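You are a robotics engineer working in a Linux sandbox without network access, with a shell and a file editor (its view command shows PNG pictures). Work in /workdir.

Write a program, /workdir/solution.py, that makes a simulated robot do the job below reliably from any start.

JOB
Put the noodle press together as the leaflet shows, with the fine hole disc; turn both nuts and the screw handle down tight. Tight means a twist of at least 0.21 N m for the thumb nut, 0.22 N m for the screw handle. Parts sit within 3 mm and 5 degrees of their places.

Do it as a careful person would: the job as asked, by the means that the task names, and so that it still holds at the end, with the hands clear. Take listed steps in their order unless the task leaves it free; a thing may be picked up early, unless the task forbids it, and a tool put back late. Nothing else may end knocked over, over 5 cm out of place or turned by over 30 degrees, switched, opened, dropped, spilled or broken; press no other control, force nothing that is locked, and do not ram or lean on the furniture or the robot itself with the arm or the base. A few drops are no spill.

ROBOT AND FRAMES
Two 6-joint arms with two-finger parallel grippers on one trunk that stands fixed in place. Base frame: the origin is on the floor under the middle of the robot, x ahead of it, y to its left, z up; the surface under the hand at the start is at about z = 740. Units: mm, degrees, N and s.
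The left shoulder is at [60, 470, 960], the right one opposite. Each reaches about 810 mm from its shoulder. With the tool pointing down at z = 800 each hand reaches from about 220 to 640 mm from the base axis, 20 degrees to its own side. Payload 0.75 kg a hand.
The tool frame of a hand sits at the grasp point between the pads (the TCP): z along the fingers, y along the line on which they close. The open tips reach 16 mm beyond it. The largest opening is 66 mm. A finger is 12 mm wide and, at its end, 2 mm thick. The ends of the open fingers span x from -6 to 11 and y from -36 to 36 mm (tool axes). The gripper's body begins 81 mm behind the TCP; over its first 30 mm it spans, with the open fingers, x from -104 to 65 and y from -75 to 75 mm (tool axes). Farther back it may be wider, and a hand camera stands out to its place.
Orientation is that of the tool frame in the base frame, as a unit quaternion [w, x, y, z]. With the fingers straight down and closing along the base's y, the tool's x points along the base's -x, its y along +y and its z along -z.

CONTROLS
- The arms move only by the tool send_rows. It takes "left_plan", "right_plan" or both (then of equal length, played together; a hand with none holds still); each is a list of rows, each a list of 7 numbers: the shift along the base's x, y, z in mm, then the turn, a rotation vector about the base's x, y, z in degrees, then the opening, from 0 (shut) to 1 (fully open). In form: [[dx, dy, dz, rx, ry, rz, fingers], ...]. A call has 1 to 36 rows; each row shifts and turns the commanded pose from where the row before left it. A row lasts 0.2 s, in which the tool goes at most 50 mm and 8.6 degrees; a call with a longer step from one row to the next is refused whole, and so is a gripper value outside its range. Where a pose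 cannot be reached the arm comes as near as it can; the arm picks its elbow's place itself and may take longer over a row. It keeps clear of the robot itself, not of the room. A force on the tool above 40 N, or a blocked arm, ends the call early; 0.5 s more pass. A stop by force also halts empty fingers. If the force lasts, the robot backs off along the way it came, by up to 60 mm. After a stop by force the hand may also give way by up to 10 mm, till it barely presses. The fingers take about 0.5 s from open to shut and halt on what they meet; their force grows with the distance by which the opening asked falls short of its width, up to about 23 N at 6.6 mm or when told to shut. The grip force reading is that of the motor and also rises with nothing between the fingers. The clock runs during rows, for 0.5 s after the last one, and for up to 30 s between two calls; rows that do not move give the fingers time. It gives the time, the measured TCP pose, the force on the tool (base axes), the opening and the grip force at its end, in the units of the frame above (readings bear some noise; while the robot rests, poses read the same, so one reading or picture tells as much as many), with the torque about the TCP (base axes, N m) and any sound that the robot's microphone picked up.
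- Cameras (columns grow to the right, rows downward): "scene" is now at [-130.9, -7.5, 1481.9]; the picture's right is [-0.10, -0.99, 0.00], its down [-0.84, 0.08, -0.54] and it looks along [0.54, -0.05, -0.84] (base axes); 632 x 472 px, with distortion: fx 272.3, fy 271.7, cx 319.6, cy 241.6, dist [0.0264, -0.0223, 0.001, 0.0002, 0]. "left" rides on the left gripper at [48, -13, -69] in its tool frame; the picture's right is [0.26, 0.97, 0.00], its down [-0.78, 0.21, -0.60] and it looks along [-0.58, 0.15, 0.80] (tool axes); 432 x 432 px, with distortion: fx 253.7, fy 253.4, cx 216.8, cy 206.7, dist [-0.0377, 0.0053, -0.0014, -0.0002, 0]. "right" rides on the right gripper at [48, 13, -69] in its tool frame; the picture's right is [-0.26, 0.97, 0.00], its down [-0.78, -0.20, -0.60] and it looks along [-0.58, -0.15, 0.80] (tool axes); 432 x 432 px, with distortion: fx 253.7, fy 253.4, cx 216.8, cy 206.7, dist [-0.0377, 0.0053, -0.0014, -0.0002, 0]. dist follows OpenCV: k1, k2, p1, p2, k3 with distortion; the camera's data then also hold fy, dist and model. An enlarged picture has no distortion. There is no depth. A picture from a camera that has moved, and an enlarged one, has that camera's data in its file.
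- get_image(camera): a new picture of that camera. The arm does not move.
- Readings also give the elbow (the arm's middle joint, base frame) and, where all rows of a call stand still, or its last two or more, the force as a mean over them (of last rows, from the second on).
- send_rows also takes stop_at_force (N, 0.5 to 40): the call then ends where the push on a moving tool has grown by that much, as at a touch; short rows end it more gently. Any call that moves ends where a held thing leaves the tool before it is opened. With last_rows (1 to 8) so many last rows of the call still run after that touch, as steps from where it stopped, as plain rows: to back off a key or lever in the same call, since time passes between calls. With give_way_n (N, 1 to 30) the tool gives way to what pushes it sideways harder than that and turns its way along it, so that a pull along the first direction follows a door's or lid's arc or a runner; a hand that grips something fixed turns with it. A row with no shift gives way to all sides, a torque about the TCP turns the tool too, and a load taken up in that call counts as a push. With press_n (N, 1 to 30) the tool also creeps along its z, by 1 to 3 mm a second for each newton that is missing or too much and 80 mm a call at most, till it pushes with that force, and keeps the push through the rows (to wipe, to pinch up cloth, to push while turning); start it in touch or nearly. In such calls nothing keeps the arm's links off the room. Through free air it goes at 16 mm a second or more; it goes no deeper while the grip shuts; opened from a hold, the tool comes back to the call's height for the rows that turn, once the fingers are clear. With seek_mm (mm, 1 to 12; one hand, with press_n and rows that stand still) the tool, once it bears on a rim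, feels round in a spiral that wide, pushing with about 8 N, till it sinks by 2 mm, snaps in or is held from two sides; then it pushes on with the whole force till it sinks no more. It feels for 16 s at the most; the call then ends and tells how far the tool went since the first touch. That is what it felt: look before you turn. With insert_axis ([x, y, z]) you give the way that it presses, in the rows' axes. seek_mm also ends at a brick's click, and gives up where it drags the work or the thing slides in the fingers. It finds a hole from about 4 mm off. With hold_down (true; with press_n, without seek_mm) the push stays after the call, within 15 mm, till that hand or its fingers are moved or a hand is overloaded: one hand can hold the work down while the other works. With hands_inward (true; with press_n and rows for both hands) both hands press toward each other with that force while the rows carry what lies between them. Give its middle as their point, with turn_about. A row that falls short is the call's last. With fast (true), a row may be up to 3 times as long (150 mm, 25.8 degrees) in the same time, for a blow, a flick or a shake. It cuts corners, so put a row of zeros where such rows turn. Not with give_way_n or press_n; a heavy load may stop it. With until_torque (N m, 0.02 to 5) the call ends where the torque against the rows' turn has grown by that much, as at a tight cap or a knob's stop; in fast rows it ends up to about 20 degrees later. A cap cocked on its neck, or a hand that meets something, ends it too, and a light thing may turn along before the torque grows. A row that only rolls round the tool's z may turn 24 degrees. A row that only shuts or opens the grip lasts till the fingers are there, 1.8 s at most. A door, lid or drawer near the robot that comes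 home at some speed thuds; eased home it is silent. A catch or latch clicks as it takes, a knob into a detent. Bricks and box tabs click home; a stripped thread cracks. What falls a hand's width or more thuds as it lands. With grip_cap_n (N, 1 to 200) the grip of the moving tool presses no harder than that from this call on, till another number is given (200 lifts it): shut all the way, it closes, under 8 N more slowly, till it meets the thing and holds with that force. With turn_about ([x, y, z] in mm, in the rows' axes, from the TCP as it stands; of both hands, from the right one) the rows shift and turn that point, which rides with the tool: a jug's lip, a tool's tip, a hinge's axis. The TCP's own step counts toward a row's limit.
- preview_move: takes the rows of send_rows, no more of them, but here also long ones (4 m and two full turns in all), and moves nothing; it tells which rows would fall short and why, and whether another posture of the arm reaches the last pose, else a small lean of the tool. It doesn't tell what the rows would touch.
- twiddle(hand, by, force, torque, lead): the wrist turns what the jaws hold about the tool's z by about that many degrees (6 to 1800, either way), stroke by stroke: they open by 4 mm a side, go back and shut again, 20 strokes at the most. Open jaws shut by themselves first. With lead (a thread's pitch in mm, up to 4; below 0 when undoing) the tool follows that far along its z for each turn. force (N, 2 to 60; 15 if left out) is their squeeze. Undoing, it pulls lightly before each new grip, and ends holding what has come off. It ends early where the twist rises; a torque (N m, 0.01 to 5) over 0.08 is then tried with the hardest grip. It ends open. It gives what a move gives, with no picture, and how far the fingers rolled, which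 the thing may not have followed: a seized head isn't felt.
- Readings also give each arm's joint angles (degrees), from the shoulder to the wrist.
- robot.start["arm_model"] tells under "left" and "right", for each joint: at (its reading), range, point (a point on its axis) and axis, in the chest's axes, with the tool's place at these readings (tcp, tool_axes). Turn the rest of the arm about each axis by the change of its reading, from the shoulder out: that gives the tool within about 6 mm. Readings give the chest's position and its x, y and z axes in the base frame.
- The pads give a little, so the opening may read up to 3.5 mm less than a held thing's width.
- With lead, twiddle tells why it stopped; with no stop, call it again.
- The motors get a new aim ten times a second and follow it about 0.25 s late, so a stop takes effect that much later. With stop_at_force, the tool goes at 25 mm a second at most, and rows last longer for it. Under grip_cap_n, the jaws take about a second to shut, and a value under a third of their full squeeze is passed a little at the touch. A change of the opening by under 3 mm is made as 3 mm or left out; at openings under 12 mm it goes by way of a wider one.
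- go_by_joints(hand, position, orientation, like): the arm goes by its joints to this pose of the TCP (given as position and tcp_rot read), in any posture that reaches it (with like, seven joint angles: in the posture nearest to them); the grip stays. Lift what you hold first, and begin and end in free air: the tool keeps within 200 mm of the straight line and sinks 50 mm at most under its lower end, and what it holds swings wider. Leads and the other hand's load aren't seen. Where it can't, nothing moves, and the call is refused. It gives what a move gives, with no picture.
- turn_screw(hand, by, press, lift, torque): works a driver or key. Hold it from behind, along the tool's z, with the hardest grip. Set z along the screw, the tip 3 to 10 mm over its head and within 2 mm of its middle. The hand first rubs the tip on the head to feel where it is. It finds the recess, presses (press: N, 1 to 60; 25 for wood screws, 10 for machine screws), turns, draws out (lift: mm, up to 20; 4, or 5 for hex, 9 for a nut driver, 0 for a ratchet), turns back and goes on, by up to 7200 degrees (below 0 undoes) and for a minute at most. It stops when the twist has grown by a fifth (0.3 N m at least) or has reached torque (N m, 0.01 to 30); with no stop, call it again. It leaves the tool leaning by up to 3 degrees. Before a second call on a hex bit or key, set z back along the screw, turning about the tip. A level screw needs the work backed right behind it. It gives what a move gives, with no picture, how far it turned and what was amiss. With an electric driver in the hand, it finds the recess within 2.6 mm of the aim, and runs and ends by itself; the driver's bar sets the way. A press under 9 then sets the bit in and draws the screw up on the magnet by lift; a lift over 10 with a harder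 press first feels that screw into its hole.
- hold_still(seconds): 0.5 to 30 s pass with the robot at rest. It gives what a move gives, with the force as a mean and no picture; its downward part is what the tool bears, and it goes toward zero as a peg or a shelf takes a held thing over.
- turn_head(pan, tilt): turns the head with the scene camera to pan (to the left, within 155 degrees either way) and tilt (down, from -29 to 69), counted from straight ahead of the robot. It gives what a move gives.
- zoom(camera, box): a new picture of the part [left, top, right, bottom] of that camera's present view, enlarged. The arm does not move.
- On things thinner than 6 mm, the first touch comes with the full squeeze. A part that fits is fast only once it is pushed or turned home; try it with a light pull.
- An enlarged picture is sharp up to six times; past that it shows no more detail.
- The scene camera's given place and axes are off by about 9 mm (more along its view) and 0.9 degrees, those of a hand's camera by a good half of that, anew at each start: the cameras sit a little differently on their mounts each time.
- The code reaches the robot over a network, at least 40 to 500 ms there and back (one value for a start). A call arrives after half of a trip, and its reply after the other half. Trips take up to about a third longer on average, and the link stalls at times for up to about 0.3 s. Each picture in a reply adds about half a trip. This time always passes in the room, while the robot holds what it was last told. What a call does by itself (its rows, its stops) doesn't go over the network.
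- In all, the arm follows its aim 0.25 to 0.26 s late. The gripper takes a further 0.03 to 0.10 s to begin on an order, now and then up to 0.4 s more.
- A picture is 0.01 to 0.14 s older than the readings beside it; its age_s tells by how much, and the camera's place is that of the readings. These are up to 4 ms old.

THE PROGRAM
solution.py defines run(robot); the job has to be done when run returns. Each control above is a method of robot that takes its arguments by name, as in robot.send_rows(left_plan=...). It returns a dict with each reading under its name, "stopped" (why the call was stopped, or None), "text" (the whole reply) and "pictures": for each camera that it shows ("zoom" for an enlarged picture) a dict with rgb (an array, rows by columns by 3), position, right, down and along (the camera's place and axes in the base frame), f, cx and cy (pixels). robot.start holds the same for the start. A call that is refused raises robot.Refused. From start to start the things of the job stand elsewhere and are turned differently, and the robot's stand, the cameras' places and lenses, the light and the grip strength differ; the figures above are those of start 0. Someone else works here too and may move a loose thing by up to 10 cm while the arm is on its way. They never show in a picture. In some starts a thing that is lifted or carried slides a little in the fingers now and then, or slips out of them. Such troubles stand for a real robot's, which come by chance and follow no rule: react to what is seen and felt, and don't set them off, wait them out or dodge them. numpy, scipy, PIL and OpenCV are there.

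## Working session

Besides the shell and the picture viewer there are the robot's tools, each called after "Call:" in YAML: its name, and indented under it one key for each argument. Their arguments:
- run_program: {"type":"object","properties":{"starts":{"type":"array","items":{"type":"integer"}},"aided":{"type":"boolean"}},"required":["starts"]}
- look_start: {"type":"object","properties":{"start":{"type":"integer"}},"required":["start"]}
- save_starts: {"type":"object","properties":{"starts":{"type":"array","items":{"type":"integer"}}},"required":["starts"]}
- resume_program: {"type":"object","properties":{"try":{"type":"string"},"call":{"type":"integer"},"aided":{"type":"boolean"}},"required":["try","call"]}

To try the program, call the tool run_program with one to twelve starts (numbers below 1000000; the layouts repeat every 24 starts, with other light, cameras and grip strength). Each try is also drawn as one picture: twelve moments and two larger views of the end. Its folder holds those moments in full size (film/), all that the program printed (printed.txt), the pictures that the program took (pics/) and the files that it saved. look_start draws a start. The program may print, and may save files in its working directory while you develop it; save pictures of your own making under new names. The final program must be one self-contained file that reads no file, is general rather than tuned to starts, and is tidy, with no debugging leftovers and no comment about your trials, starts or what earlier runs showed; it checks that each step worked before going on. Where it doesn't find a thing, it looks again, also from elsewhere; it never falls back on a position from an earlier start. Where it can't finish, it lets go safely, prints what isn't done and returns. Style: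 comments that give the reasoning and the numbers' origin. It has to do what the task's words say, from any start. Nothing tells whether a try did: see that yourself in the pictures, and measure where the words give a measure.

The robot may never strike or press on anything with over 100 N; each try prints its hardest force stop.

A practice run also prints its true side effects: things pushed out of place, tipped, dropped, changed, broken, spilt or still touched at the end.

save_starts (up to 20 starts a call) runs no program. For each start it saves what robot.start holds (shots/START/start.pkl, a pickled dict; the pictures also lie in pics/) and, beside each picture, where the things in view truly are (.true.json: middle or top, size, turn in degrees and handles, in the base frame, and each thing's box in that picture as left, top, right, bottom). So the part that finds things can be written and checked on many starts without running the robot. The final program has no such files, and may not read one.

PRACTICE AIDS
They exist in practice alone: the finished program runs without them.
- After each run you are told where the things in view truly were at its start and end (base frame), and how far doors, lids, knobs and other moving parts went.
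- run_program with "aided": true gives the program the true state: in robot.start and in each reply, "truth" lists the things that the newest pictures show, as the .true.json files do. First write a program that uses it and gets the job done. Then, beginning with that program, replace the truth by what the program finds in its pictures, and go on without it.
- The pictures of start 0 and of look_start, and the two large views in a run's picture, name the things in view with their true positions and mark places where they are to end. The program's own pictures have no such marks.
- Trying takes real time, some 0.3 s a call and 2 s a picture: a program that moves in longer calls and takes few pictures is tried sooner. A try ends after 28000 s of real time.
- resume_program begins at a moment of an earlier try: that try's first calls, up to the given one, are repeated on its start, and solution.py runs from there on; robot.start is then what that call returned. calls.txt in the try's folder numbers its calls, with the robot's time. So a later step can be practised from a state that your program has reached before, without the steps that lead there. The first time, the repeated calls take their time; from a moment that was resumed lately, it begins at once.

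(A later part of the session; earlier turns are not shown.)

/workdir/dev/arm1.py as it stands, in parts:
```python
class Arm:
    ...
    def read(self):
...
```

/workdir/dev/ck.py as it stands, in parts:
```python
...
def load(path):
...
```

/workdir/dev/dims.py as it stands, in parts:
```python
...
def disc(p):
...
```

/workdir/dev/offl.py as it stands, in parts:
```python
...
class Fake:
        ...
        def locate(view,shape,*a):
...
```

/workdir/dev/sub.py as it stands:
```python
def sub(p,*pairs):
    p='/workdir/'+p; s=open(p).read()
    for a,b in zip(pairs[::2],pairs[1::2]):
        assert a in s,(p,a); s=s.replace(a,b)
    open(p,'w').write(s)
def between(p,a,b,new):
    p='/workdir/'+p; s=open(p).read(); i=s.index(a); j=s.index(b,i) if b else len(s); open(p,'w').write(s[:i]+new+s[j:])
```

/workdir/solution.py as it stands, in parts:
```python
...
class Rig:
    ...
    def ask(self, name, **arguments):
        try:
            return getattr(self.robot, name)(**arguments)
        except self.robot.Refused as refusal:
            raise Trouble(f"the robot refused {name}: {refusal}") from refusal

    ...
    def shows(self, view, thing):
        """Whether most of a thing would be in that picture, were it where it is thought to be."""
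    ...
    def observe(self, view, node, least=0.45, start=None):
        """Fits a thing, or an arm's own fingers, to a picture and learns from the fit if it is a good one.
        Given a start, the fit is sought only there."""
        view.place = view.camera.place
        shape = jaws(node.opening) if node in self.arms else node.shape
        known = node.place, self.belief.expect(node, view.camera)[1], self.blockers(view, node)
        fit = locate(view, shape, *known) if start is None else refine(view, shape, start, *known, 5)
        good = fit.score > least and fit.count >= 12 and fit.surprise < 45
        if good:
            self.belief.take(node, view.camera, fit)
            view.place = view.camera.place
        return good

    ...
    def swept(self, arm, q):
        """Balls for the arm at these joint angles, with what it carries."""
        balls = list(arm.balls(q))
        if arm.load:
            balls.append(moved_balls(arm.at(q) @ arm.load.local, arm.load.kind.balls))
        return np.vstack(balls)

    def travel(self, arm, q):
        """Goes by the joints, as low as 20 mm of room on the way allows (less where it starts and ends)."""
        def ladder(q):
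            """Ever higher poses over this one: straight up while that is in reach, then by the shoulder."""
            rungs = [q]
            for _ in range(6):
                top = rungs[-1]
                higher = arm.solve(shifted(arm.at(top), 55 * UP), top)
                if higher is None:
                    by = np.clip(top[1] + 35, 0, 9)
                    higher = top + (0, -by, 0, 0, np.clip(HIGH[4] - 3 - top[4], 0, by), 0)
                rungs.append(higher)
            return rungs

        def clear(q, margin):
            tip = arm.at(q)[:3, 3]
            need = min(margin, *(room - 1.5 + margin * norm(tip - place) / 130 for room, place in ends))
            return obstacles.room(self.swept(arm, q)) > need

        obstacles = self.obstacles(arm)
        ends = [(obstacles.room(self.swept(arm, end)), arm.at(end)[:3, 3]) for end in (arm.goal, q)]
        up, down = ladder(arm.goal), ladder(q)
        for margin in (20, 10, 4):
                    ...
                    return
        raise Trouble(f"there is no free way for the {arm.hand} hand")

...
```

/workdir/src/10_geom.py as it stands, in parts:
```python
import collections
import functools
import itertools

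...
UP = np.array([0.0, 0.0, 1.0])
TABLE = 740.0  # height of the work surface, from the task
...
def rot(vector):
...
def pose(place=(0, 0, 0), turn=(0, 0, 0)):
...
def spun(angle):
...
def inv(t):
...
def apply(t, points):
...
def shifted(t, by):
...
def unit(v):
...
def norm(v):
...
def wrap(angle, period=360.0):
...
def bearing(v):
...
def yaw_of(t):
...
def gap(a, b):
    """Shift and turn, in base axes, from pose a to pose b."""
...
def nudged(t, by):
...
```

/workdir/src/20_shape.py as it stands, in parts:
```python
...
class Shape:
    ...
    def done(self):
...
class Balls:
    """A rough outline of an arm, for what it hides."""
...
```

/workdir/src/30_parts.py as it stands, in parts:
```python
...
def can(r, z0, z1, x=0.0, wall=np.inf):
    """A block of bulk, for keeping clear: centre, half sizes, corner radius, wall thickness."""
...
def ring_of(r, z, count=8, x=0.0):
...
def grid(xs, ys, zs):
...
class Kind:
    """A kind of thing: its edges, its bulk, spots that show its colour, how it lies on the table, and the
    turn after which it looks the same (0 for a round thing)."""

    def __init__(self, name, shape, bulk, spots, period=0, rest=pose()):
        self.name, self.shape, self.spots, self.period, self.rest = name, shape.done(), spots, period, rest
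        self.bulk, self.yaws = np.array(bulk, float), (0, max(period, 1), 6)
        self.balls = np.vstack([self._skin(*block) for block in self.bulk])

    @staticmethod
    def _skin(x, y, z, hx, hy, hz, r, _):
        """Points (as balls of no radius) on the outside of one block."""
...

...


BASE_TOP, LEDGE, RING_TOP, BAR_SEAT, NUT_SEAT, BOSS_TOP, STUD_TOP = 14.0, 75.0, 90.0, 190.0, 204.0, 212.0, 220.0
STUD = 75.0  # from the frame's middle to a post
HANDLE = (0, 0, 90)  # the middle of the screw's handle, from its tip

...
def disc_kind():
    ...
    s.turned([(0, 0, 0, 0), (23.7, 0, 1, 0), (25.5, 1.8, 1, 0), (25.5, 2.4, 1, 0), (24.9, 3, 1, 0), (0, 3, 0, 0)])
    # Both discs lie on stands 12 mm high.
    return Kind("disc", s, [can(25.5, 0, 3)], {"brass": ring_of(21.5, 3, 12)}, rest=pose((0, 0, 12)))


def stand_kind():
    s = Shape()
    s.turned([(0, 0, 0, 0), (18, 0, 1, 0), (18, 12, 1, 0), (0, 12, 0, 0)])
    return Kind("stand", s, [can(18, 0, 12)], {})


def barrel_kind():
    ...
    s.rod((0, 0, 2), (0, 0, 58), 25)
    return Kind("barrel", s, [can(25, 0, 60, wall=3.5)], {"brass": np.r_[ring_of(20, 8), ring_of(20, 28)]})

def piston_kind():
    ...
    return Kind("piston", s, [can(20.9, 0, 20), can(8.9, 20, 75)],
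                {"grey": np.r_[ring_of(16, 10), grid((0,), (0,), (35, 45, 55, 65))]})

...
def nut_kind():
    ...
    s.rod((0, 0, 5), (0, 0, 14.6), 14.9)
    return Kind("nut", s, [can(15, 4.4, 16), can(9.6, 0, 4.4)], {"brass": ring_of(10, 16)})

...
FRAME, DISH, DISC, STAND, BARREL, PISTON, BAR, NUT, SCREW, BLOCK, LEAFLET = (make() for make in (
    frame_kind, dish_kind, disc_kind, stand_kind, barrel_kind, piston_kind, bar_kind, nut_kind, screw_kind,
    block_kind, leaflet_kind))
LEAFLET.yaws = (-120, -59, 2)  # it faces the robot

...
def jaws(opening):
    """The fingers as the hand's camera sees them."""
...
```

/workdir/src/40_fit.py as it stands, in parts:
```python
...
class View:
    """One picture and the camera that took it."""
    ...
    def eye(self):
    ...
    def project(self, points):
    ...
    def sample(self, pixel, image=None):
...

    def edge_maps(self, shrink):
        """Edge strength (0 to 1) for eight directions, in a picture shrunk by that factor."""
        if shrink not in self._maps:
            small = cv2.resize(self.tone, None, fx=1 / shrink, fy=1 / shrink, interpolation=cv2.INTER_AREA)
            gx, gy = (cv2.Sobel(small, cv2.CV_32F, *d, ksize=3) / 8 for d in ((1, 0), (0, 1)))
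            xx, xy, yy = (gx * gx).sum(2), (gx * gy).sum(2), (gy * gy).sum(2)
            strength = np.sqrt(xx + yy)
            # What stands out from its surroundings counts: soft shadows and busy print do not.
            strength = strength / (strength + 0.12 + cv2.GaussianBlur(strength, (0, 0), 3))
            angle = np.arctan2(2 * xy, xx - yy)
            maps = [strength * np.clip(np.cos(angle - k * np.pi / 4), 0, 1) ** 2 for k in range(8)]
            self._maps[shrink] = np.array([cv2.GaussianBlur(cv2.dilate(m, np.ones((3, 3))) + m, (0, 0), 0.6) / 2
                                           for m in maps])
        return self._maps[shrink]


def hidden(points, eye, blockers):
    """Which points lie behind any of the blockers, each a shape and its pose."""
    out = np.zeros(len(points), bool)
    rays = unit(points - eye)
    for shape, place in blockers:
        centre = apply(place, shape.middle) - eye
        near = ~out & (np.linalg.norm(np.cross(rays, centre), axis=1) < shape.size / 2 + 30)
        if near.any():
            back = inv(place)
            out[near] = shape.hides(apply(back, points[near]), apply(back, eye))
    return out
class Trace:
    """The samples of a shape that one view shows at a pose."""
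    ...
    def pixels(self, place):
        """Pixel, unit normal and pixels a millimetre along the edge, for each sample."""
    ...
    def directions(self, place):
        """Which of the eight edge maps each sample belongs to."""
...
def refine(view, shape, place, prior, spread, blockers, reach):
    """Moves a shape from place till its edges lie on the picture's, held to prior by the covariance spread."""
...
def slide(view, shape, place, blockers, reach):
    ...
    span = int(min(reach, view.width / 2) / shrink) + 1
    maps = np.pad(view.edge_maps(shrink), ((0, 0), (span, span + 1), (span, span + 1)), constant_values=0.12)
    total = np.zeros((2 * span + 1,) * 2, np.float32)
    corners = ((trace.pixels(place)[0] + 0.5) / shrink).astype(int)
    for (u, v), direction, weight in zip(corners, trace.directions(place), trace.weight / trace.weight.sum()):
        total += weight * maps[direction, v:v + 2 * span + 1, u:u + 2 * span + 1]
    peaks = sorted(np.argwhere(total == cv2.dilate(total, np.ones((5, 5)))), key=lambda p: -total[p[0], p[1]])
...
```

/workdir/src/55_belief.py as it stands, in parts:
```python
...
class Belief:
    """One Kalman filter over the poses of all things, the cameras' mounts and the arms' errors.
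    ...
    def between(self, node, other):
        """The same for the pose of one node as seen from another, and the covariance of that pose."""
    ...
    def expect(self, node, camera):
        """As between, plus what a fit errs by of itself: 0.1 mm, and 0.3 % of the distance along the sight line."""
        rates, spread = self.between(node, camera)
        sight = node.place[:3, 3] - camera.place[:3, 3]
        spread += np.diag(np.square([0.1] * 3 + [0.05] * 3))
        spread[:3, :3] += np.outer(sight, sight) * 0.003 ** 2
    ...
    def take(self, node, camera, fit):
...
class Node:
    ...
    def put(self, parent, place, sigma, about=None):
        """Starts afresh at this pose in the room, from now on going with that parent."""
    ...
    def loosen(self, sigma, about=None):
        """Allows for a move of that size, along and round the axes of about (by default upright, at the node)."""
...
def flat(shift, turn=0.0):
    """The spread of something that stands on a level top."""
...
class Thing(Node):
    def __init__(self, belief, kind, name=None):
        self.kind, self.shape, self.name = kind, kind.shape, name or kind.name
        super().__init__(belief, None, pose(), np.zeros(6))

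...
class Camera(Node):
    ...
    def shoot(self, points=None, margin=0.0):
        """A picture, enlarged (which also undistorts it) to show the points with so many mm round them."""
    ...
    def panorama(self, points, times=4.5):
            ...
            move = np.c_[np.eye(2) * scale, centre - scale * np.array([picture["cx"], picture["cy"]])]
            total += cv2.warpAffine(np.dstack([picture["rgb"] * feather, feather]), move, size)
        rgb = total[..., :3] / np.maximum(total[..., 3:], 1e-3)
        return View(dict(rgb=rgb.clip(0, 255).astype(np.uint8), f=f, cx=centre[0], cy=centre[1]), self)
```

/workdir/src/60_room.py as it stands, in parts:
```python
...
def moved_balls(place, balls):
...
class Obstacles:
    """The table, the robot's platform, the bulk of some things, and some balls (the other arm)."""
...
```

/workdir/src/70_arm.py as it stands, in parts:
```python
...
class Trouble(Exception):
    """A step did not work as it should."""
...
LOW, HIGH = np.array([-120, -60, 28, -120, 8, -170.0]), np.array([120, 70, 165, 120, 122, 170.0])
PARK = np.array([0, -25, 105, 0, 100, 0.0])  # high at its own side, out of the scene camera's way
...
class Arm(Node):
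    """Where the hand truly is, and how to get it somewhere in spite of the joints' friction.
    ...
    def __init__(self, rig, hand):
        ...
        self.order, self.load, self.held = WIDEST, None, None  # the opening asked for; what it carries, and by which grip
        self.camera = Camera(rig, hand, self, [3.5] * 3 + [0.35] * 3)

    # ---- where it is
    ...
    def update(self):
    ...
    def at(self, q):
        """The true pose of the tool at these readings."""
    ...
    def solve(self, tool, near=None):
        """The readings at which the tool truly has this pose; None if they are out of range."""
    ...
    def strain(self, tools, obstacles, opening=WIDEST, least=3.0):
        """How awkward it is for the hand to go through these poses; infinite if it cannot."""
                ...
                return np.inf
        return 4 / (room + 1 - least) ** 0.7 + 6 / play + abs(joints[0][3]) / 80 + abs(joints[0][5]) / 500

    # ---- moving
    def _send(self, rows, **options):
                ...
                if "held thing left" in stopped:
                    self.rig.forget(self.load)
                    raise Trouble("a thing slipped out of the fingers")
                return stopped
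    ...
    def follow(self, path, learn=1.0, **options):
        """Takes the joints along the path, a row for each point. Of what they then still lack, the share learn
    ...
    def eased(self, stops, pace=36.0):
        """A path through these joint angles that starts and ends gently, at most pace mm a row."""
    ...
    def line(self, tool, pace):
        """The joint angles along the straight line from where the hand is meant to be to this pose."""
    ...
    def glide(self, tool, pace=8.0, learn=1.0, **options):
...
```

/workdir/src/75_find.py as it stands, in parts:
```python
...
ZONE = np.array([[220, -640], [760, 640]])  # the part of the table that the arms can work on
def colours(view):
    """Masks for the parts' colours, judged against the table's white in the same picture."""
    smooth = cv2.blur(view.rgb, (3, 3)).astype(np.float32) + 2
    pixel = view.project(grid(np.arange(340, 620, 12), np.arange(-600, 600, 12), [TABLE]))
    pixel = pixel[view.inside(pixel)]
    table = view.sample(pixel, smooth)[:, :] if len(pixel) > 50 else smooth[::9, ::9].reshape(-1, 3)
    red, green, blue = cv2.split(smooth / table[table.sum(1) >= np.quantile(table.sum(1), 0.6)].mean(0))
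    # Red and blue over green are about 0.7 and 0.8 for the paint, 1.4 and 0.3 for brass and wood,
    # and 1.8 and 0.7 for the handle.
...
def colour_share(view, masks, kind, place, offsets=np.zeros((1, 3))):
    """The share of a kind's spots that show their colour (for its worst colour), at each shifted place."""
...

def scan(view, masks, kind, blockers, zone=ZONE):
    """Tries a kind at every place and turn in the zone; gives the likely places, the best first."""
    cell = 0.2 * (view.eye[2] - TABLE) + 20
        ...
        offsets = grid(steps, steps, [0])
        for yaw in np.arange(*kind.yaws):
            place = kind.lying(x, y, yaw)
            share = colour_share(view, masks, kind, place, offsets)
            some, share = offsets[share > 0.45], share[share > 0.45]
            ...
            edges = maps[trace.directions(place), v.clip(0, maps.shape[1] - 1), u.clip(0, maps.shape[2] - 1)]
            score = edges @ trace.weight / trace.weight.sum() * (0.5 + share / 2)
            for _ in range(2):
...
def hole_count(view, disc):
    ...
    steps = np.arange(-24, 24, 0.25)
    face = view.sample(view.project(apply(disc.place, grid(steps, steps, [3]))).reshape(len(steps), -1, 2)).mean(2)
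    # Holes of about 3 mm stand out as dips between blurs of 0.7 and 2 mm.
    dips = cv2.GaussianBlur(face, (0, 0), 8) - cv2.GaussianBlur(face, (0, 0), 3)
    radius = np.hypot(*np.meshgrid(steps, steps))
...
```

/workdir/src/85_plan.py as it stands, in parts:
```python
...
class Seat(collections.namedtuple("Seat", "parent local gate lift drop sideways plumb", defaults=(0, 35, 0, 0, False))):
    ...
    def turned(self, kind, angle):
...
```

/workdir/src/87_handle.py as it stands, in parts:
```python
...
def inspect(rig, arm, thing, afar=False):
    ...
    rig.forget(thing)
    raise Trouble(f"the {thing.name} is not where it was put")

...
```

```bash
cd /workdir; cp -r src /tmp/src_ctx6; cat > /tmp/e1.py <<'EOF'
exec(open('dev/sub.py').read())
sub('src/10_geom.py','import collections\nimport functools','import collections\nimport contextlib\nimport functools')
# ---- parts: rests
sub('src/30_parts.py',
'''    """A kind of thing: its edges, its bulk, spots that show its colour, how it lies on the table, and the
    turn after which it looks the same (0 for a round thing)."""

    def __init__(self, name, shape, bulk, spots, period=0, rest=pose()):
        self.name, self.shape, self.spots, self.period, self.rest = name, shape.done(), spots, period, rest
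        self.bulk, self.yaws = np.array(bulk, float), (0, max(period, 1), 6)
        self.balls = np.vstack([self._skin(*block) for block in self.bulk])
''','''    """A kind of thing: its edges, its bulk, spots that show its colour, the turn after which it looks the same
    (0 for a round thing), how it lies on the table, and by how many degrees it may lie tipped after a fall."""

    def __init__(self, name, shape, bulk, spots, period=0, rest=pose(), falls=()):
        self.name, self.shape, self.spots, self.period, self.rest = name, shape.done(), spots, period, rest
        self.bulk = np.array(bulk, float)
        self.balls = np.vstack([self._skin(*block) for block in self.bulk])
        self.lies = [spun(yaw) @ rest for yaw in range(0, max(period, 1), 6)]
        self.fallen = [spun(yaw) @ self.tipped(angle) for angle in falls for yaw in range(0, 360, 10)]

    def tipped(self, angle):
        turn = pose(turn=(angle, 0, 0))
        x, y, _ = apply(turn, self.shape.middle)
        return shifted(turn, (-x, -y, (self.shape.radius - apply(turn, self.shape.point)[:, 2]).max()))
''',
'''    # Both discs lie on stands 12 mm high.
    return Kind("disc", s, [can(25.5, 0, 3)], {"brass": ring_of(21.5, 3, 12)}, rest=pose((0, 0, 12)))''',
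'''    return Kind("disc", s, [can(25.5, 0, 3)], {"brass": ring_of(21.5, 3, 12)})''',
'''    s.turned([(0, 0, 0, 0), (18, 0, 1, 0), (18, 12, 1, 0), (0, 12, 0, 0)])
    return Kind("stand", s, [can(18, 0, 12)], {})''',
'''    s.turned([(0, 0, 0, 0), (18, 0, 1, 0), (18, STAND_TOP, 1, 0), (0, STAND_TOP, 0, 0)])
    return Kind("stand", s, [can(18, 0, STAND_TOP)], {})''',
'''HANDLE = (0, 0, 90)''','''STAND_TOP = 12.0  # each disc is laid out on a stand
HANDLE = (0, 0, 90)''',
'''{"brass": np.r_[ring_of(20, 8), ring_of(20, 28)]})''','''{"brass": np.r_[ring_of(20, 8), ring_of(20, 28)]},
                falls=[90])''',
'''grid((0,), (0,), (35, 45, 55, 65))]})''','''grid((0,), (0,), (35, 45, 55, 65))]}, falls=[102])''',
'''{"brass": ring_of(10, 16)})''','''{"brass": ring_of(10, 13)}, falls=[90])''',
'''LEAFLET.yaws = (-120, -59, 2)  # it faces the robot''','''LEAFLET.lies = [spun(yaw) @ LEAFLET.rest for yaw in range(-120, -59, 2)]  # it faces the robot''')
# ---- fit: memory
between('src/40_fit.py','    def edge_maps(self, shrink):','\n\ndef hidden','''    def edge_maps(self, shrink):
        """Edge strength (0 to 255) for eight directions, in a picture shrunk by that factor."""
        if shrink not in self._maps:
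            xx = xy = yy = 0
            for channel in range(3):
                small = cv2.resize(self.tone[..., channel], None, fx=1 / shrink, fy=1 / shrink,
                                   interpolation=cv2.INTER_AREA)
                gx, gy = (cv2.Sobel(small, cv2.CV_32F, *d, ksize=3, scale=1 / 8) for d in ((1, 0), (0, 1)))
                xx, xy, yy = xx + gx * gx, xy + gx * gy, yy + gy * gy
            strength, angle = np.sqrt(xx + yy), np.arctan2(2 * xy, xx - yy)
            del small, gx, gy, xx, xy, yy
            # What stands out from its surroundings counts: soft shadows and busy print do not.
            strength /= strength + 0.12 + cv2.GaussianBlur(strength, (0, 0), 3)
            maps = self._maps[shrink] = np.empty((8, *angle.shape), np.uint8)
            for k in range(8):
                sharp = strength * np.clip(np.cos(angle - np.float32(k * np.pi / 4)), 0, 1) ** 2
                maps[k] = cv2.GaussianBlur(cv2.dilate(sharp, np.ones((3, 3))) + sharp, (0, 0), 0.6) * 127.5
        return self._maps[shrink]

    def edge_window(self, shrink, low, high):
        """The part of the edge maps between these corners, scaled to 1, with faint edges beyond the picture."""
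        maps = self.edge_maps(shrink)
        (left, top), (right, bottom) = np.clip([low, high], 0, maps.shape[:0:-1])
        border = (0, 0), (top - low[1], high[1] - bottom), (left - low[0], high[0] - right)
        return np.pad(maps[:, top:bottom, left:right] / np.float32(255), border, constant_values=0.12)
''')
sub('src/40_fit.py',
'''    maps = np.pad(view.edge_maps(shrink), ((0, 0), (span, span + 1), (span, span + 1)), constant_values=0.12)
    total = np.zeros((2 * span + 1,) * 2, np.float32)
    corners = ((trace.pixels(place)[0] + 0.5) / shrink).astype(int)
    for (u, v), direction, weight in zip(corners, trace.directions(place), trace.weight / trace.weight.sum()):
''','''    spots = ((trace.pixels(place)[0] + 0.5) / shrink).astype(int)
    maps = view.edge_window(shrink, spots.min(0) - span, spots.max(0) + span + 1)
    total = np.zeros((2 * span + 1,) * 2, np.float32)
    for (u, v), direction, weight in zip(spots - spots.min(0), trace.directions(place), trace.weight / trace.weight.sum()):
''')
sub('src/55_belief.py',
'''        """As between, plus what a fit errs by of itself: 0.1 mm, and 0.3 % of the distance along the sight line."""''',
'''        """As between, plus what a fit errs by of itself: 0.1 % of the distance, and 0.3 % along the sight line."""''',
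'''np.square([0.1] * 3 + [0.05] * 3))''','''np.square([0.001 * norm(sight)] * 3 + [0.05] * 3))''',
'''    def __init__(self, belief, kind, name=None):
        self.kind, self.shape, self.name = kind, kind.shape, name or kind.name
''','''    """raised is the height of what it was laid out on; refuted lists places where a near look did not find it."""

    def __init__(self, belief, kind, name=None, raised=0.0):
        self.kind, self.shape, self.name = kind, kind.shape, name or kind.name
        self.raised, self.refuted, self.moved = raised, [], False
''',
'''            total += cv2.warpAffine(np.dstack([picture["rgb"] * feather, feather]), move, size)
        rgb = total[..., :3] / np.maximum(total[..., 3:], 1e-3)
        return View(dict(rgb=rgb.clip(0, 255).astype(np.uint8), f=f, cx=centre[0], cy=centre[1]), self)
''','''            left, top = move[:, 2].clip(0).astype(int)
            part = total[top:top + len(feather) + 20, left:left + len(feather[0]) + 20]
            move[:, 2] -= left, top
            part += cv2.warpAffine(np.dstack([picture["rgb"] * feather, feather]), move, part.shape[1::-1])
        total[..., :3] /= np.maximum(total[..., 3:], 1e-3)
        return View(dict(rgb=total[..., :3].astype(np.uint8), f=f, cx=centre[0], cy=centre[1]), self)


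''')
sub('src/75_find.py',
'''    smooth = cv2.blur(view.rgb, (3, 3)).astype(np.float32) + 2
''','''    smooth = cv2.blur(view.rgb, (3, 3))
''',
'''    table = view.sample(pixel, smooth)[:, :] if len(pixel) > 50 else smooth[::9, ::9].reshape(-1, 3)
    red, green, blue = cv2.split(smooth / table[table.sum(1) >= np.quantile(table.sum(1), 0.6)].mean(0))
''','''    table = view.sample(pixel, smooth) if len(pixel) > 50 else smooth[::9, ::9].reshape(-1, 3)
    white = table[table.sum(1) >= np.quantile(table.sum(1), 0.6)].mean(0).astype(np.float32) + 2
    red, green, blue = ((smooth[..., k] + np.float32(2)) / white[k] for k in range(3))
''',
'''def scan(view, masks, kind, blockers, zone=ZONE):
    """Tries a kind at every place and turn in the zone; gives the likely places, the best first."""''',
'''def scan(view, masks, kind, lies, ground, blockers, zone):
    """Tries a kind at every place in the zone, in each of these lies; gives the likely poses, the best first.
    ground tells the height of what it would lie on."""''',
'''        for yaw in np.arange(*kind.yaws):
            place = kind.lying(x, y, yaw)
''','''        offsets[:, 2] = ground(centre + offsets)
        for lie in lies:
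            place = shifted(lie, centre)
''',
'''edges @ trace.weight / trace.weight.sum() * (0.5 + share / 2)''','''edges @ trace.weight / trace.weight.sum() * (1 + share)''',
'''    face = view.sample(view.project(apply(disc.place, grid(steps, steps, [3]))).reshape(len(steps), -1, 2)).mean(2)
''','''    face = view.sample(view.project(apply(disc.place, grid(steps, steps, [3]))).reshape(len(steps), -1, 2))
    face = face[..., 0] - face[..., 2]  # brass is far more red than blue; what shows through a hole is not
''')
# ---- arm: shunning
sub('src/70_arm.py',
'''        self.camera = Camera(rig, hand, self, [3.5] * 3 + [0.35] * 3)
''','''        self.shunned = np.zeros((0, 6))  # joint angles at which something went wrong
        self.camera = Camera(rig, hand, self, [3.5] * 3 + [0.35] * 3)
''',
'''        return 4 / (room + 1 - least) ** 0.7 + 6 / play + abs(joints[0][3]) / 80 + abs(joints[0][5]) / 500
''','''        mishaps = (cdist(self.shunned, joints, "chebyshev").min(1) < 12).sum()
        return 4 / (room + 1 - least) ** 0.7 + 6 / play + abs(joints[0][3]) / 80 + abs(joints[0][5]) / 500 + mishaps ** 2
''',
'''                    self.rig.forget(self.load)
                    raise''','''                    if self.load:
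                        self.rig.forget(self.load)
                    raise''')
EOF
python /tmp/e1.py
cat > src/80_rig.py <<'EOF'


# ---------------------------------------------------------------- the robot and what it knows of the table

class Rig:
    def __init__(self, robot):
        self.robot, self.last = robot, robot.start
        self.belief, self.things = Belief(), []
        self.ghosts = []  # kinds and last poses of things that went missing since the table was last looked over
        self.near = ZONE[0, 0]  # how near to the robot the table is known to reach
        self.arms = [Arm(self, "left"), Arm(self, "right")]
        self.head = Camera(self, "scene", None, [9.0] * 3 + [0.9] * 3)

    def ask(self, name, **arguments):
        try:
            return getattr(self.robot, name)(**arguments)
        except self.robot.Refused as refusal:
            raise Trouble(f"the robot refused {name}: {refusal}") from refusal

    def call(self, name, **arguments):
        self.last = self.ask(name, **arguments)
        for arm in self.arms:
            arm.update()
        return self.last

    def other(self, arm):
        return self.arms[arm is self.arms[0]]

    # ---- looking

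    def blockers(self, view, but=None):
        out = [(thing.shape, thing.place) for thing in self.things if thing is not but]
        for arm in self.arms:
            if arm is not but:
                out.append((jaws(arm.opening), arm.place))
            if arm is not view.camera.arm:
                out.append((Balls(arm.balls()[1]), np.eye(4)))
        return out

    def shown(self, view, thing):
        """How many samples of a thing that picture would show, were it where it is thought to be."""
        return len(Trace(view, thing.shape, thing.place, self.blockers(view, thing)))

    def fitted(self, view, node, start):
        view.place = view.camera.place
        shape = jaws(node.opening) if node in self.arms else node.shape
        spread, blockers = self.belief.expect(node, view.camera)[1], self.blockers(view, node)
        if start is not None:
            return refine(view, shape, start, node.place, spread, blockers, 5)
        fit = locate(view, shape, node.place, spread, blockers)
        if fit.score < 0.7:
            # The belief may be surer than it should be: a far better fit at three times the doubt overrules it.
            free = locate(view, shape, node.place, 9 * spread, blockers)
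            if free.merit > max(fit.merit + 0.1, 0.5):
                return free
        return fit

    def observe(self, view, node, least=0.45, start=None):
        """Fits a thing, or an arm's own fingers, to a picture and learns from the fit if it is a good one.
        Given a start, the fit is sought only there."""
        fit = self.fitted(view, node, start)
        good = fit.score > least and fit.count >= 12 and fit.surprise < 45
        if good:
            self.belief.take(node, view.camera, fit)
            view.place = view.camera.place
        return good

    def picture(self, camera, *things, points=None):
        """A picture of these things (or of those points), wide enough for the doubt about where they are."""
        doubt = max(np.sqrt(np.trace(self.belief.between(thing, camera)[1][:3, :3])) for thing in things)
        return camera.shoot(np.vstack([thing.outline for thing in things]) if points is None else points, 5 + 2 * doubt)

    def look(self, camera, *things, points=None):
        """Gives those of the things that one new picture shows."""
        view = self.picture(camera, *things, points=points)
        return [thing for thing in things if self.observe(view, thing)]

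    def confirm(self, camera, thing):
        """Makes sure that a loose thing is still about where it was. One that has gone is forgotten."""
        was = thing.outline
        thing.loosen(flat(0.7, 0.5))
        view = self.picture(camera, thing)
        if self.observe(view, thing):
            return
        if self.shown(view, thing) < 25:
            self.look(self.head, thing)
            return
        # It may have been nudged, or else it may lean on something.
        for doubt in (flat(10, 8), [0, 0, 6, 7, 7, 0]):
            thing.loosen(doubt)
            if self.observe(self.picture(camera, thing), thing, least=0.6):
                if cdist(thing.outline, was).min(1).max() < 8:
                    return
                break
        else:
            thing.refuted.append(thing.middle)
            self.forget(thing)
        raise Trouble(f"the {thing.name} is not where it was")

    def forget(self, thing):
        """Has a thing searched for anew, along with what it bears."""
        gone = [other for other in self.things if thing in (other, other.root)]
        self.things = [other for other in self.things if other not in gone]
        self.ghosts += [(other.kind, other.place) for other in gone if other.parent not in self.arms]
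        thing.put(None, thing.place, np.zeros(6))
        thing.raised, thing.moved = 0.0, True
        for arm in self.arms:
            arm.load = None if arm.load is thing else arm.load

    def ground(self, points, stands=True):
        """How high over the table a thing would lie at each of these points."""
        out = np.zeros(len(points))
        for thing in self.things:
            x, y, _ = abs(apply(inv(thing.place), points)).T
            if thing.kind is FRAME:
                out[(x < 95) & (y < 65)] = BASE_TOP
            elif thing.kind is STAND and stands:
                out[np.hypot(x, y) < 18] = STAND_TOP
        return out

    def candidates(self, view, masks, thing, lies, zone):
        """The merit and the pose of each place at which a picture may show the thing, in one of these lies."""
        def ground(points):
            return np.maximum(thing.raised, self.ground(points) * (kind is not FRAME))

        kind, blockers = thing.kind, self.blockers(view, thing)
        doubt = np.diag(np.square([5, 5, 0.012 * (view.eye[2] - TABLE), 1, 1, 4]))
        taken = Obstacles([(other.kind, other.place) for other in self.things
                           if other.root is not thing and other.kind is not LEAFLET])
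        for place in scan(view, masks, kind, lies, ground, blockers, zone):
            fit = locate(view, kind.shape, place, doubt, blockers)
            shown = fit.count / max(len(Trace(view, kind.shape, fit.place, spacing=4.0, whole=True)), 1)
            merit = fit.merit * min(1, 0.35 + shown, 0.4 + colour_share(view, masks, kind, fit.place)[0])
            # The fit may float a little along the line of sight; the thing itself lies on the ground.
            lying = nudged(place, gap(place, fit.place) * (0, 0, 0, 0, 0, 1))
            middle, height = apply(fit.place, kind.shape.middle), apply(lying, kind.shape.middle)
            middle += (middle - view.eye) * (height[2] - middle[2]) / (middle[2] - view.eye[2])
            lying = shifted(lying, middle - height)
            # Its middle is in no other thing, though its rim may seem to be, if it leans on one.
            free = taken.room(moved_balls(lying, np.r_[kind.balls, [[*kind.shape.middle, 8]]]), table=False) > -8
            if free and (view.camera.arm or all(norm(middle - point) > 12 for point in thing.refuted)):
                yield merit, lying

    def discover(self, view, things, zone=ZONE):
        """Searches a picture for things whose places are unknown or in doubt, and takes in those that it finds."""
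        masks = colours(view) if things else None
        for thing in things:
            kind, known = thing.kind, thing in self.things
            found = list(self.candidates(view, masks, thing, kind.lies, zone))
            if thing.moved and kind.fallen:
                found += self.candidates(view, masks, thing, kind.fallen, zone)
            merit, best = max(found, key=lambda item: item[0], default=(0, None))
            # True fits score 0.5 to 0.95. It takes more to move a known thing than to find a missing one.
            if merit < 0.45 + 0.1 * known or known and norm(apply(best, kind.shape.middle) - thing.middle) < 8:
                continue
            # Of the turns that look alike, the one nearest to its last keeps what it bears on the right side.
            turn = yaw_of(thing.place) - yaw_of(best)
            thing.put(None, best @ spun(turn - wrap(turn, kind.period or 360)), flat(25, 8))
            self.things += [node for node in self.belief.nodes
                            if isinstance(node, Thing) and node.root is thing and node not in self.things]
            self.observe(view, thing, start=thing.place)

    # ---- keeping clear

    def layout(self, but=()):
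        return [(thing.kind, thing.place) for thing in self.things if thing not in but] + self.ghosts

    def obstacles(self, arm):
        return Obstacles(self.layout(but=[arm.load]), np.vstack(self.other(arm).balls()))

    def swept(self, arm, q):
        """Balls for the arm at these joint angles, with what it carries."""
        balls = list(arm.balls(q))
        if arm.load:
            balls.append(moved_balls(arm.at(q) @ arm.load.local, arm.load.kind.balls))
        return np.vstack(balls)

    def free_way(self, arm, q):
        """A path by the joints, as low as 20 mm of room on the way allows (less where it starts and ends)."""
        def ladder(q):
            """Ever higher poses over this one: straight up while that is in reach, then by the shoulder."""
            rungs = [q]
            for _ in range(6):
                top = rungs[-1]
                higher = arm.solve(shifted(arm.at(top), 55 * UP), top)
                if higher is None:
                    by = np.clip(top[1] + 35, 0, 9)
                    higher = top + (0, -by, 0, 0, np.clip(HIGH[4] - 3 - top[4], 0, by), 0)
                rungs.append(higher)
            return rungs

        def clear(q, margin):
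            tip = arm.at(q)[:3, 3]
            need = min(margin, *(room - 1.5 + margin * norm(tip - place) / 130 for room, place in ends))
            return obstacles.room(self.swept(arm, q)) > need

        obstacles = self.obstacles(arm)
        ends = [(obstacles.room(self.swept(arm, end)), arm.at(end)[:3, 3]) for end in (arm.goal, q)]
        up, down = ladder(arm.goal), ladder(q)
        # While something is missing it may be anywhere, so the hand first rises over the tallest of the things.
        lowest = sum(arm.at(rung)[2, 3] < TABLE + 300 for rung in up[:-1]) if self.ghosts else 0
        for margin in (20, 10, 4):
            for first, last in sorted(itertools.product(range(lowest, 7), range(7)), key=sum):
                stops = up[:first + 1] + down[last::-1]
                if all(clear(point, margin) for point in arm.eased(stops, 14)):
                    return arm.eased(stops, margin + 8 if arm.load else margin + 18)
        return None

    def back_out(self, arm):
        """Takes a hand that cannot rise to where it can: straight back or sideways, whichever has the most room."""
        def room(way):
            shifts = [way * k / 8 for k in range(1, 9)] + [way + 30 * UP, way + 60 * UP]
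            joints = [arm.solve(shifted(tool, by), arm.goal) for by in shifts]
            return sum(-99 if q is None else -np.exp(-obstacles.room(self.swept(arm, q)) / 4) for q in joints)

        tool, obstacles = arm.at(arm.goal), self.obstacles(arm)
        ways = [length * way for length in (45, 90) for way in (-tool[:3, 2], UP, *unit(ring_of(1, 0.1, 12)))]
        arm.glide(shifted(tool, max(ways, key=room)), 6)

    def travel(self, arm, q):
        path = self.free_way(arm, q)
        if path is None:
            self.back_out(arm)
            path = self.free_way(arm, q)
        if path is None:
            raise Trouble(f"there is no free way for the {arm.hand} hand")
        arm.follow(path)

    def park(self, arm):
        if abs(arm.goal - PARK).max() > 8:
            self.travel(arm, PARK)

    # ---- choosing poses

    def vantage(self, arm, points, distance, rolls=range(-150, 151, 30), but=None):
        """Joint angles at which the hand's camera has the best sight of the points, past the open fingers."""
        obstacles, best, point = self.obstacles(arm), (np.inf, None), points.mean(0)
        blockers = [(thing.shape, thing.place) for thing in self.things if thing is not but]
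        ahead = apply(arm.camera.local, unit((0, -0.22, 1)) * distance)
        for roll, tilt in itertools.product(rolls, (0, 15, 30)):
            turn = rot((0, 0, bearing(point - arm.link.shoulder))) @ rot((0, 180 - tilt, 0)) @ rot((0, 0, roll))
            tool = pose(point - turn @ ahead, turn)
            cost = arm.strain([tool], obstacles, least=25) + tilt / 30
            if cost < best[0]:
                cost += 5 * hidden(points, (tool @ arm.camera.local)[:3, 3], blockers).mean()
                best = min(best, (cost, arm.solve(tool)), key=lambda option: option[0])
        return best[1]
EOF
cat tools/build.sh; head -c 300 src/85_plan.py; cat dev/offl.py | head -40
```

```text
#!/usr/bin/env python3
import glob,sys,os
os.chdir('/workdir')
s='\n\n\n'.join(open(f).read().strip('\n') for f in sorted(glob.glob('src/*.py'))+sys.argv[1:])+'\n'
exec(compile(s,'s','exec'),{'__name__':'s'}); open('solution.py','w').write(s); print(s.count('\n'),'lines')
# ---------------------------------------------------------------- where to take a thing, and how to get it to its place

# hold is the tool's pose in the thing's frame; a plumb grip is one by which the wrist can screw the thing home.
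Grip = collections.namedtuple("Grip", "hold width opening cost pl# offline survey on the logged tiles
exec(open('/workdir/dev/tools.py').read())
class Fake:
    def __init__(s,st):
        s.L=pickle.load(open(f'/workdir/runs/011_start{st}/log.pkl','rb')); S=pickle.load(open(f'/workdir/shots/{st-24}/start.pkl','rb'))
        s.start=dict(s.L[0]['r'],arm_model=S['arm_model'],pictures=dict(S['pictures'],scene=s.L[0]['pic']))
def pano(rig,L,times=4.5):
    cam=rig.head; pts=grid(ZONE[:,0],ZONE[:,1],[TABLE,TABLE+200]); pts=np.r_[pts,[[850,0,1030]]]
    pixel=cam.sees(pts)[0]; low, high = pixel.min(0).clip(0, cam.size), pixel.max(0).clip(0, cam.size)
    f, centre = cam.whole.f * times, ((cam.whole.cx, cam.whole.cy) - low) * times
    size = tuple(int(v) for v in (high - low) * times)
    ramps = [np.minimum(np.arange(n), np.arange(n)[::-1]).clip(0, 40) for n in cam.size[::-1]]
    feather = np.outer(*ramps).astype(np.float32)[..., None]
    total = np.zeros((*size[::-1], 4), np.float32)
    for e in L[:12]:
        picture=e['pic']; w={'tile':1,'leaflet':.02,'full':.0003}[e['tag']]
        scale = f / picture["f"]
        move = np.c_[np.eye(2) * scale, centre - scale * np.array([picture["cx"], picture["cy"]])]
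        total += w*cv2.warpAffine(np.dstack([picture["rgb"] * feather, feather]), move, size)
    rgb = total[..., :3] / np.maximum(total[..., 3:], 1e-3)
    return View(dict(rgb=rgb.clip(0, 255).astype(np.uint8), f=f, cx=centre[0], cy=centre[1]), cam)
if __name__=='__main__':
    D=pickle.load(open('/workdir/dev/scn.pkl','rb'))
    _loc=locate
    for st in map(int,sys.argv[1:]):
        fk=Fake(st); rig=Rig(fk); v=pano(rig,fk.L); t0=time.time()
        log=[]
        def locate(view,shape,*a):
            f=_loc(view,shape,*a); log.append((shape,f)); return f
        rig.discover(v,[LEAFLET],np.array([[560,-250],[900,250]]))
        rig.discover(v,[FRAME,BAR,DISH,SCREW,BARREL,BLOCK,PISTON,DISC,DISC,NUT,NUT])
        out=[]
        for t in rig.things:
            tr=[x for x in D[st][2] if NAMES.get(x['name']) is t.kind]
            d=min([norm(t.middle[:2]-x['centre'][:2]) for x in tr],default=-1)
            ms=sorted({(round(f.merit,2),*np.round(f.place[:2,3]).astype(int).tolist()) for s,f in log if s is t.shape and all(norm(apply(f.place,s.middle)-o.middle)>20 for o in rig.all(t.kind))},reverse=True)
            me=max([f.merit for s,f in log if s is t.shape and norm(apply(f.place,s.middle)-t.middle)<20],default=0)
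            out.append('%s %.0f (%.2f/%s)%s'%(t.kind.name,d,me,(ms[0] if ms[0][0]>.42 else ms[0][0]) if ms else 0,' h%d'%hole_count(v,t) if t.kind is DISC else ''))
        print(st,'%.0fs'%(time.time()-t0),len(rig.things),'; '.join(out))
        it=[(t.shape,t.place) for t in rig.things]
```

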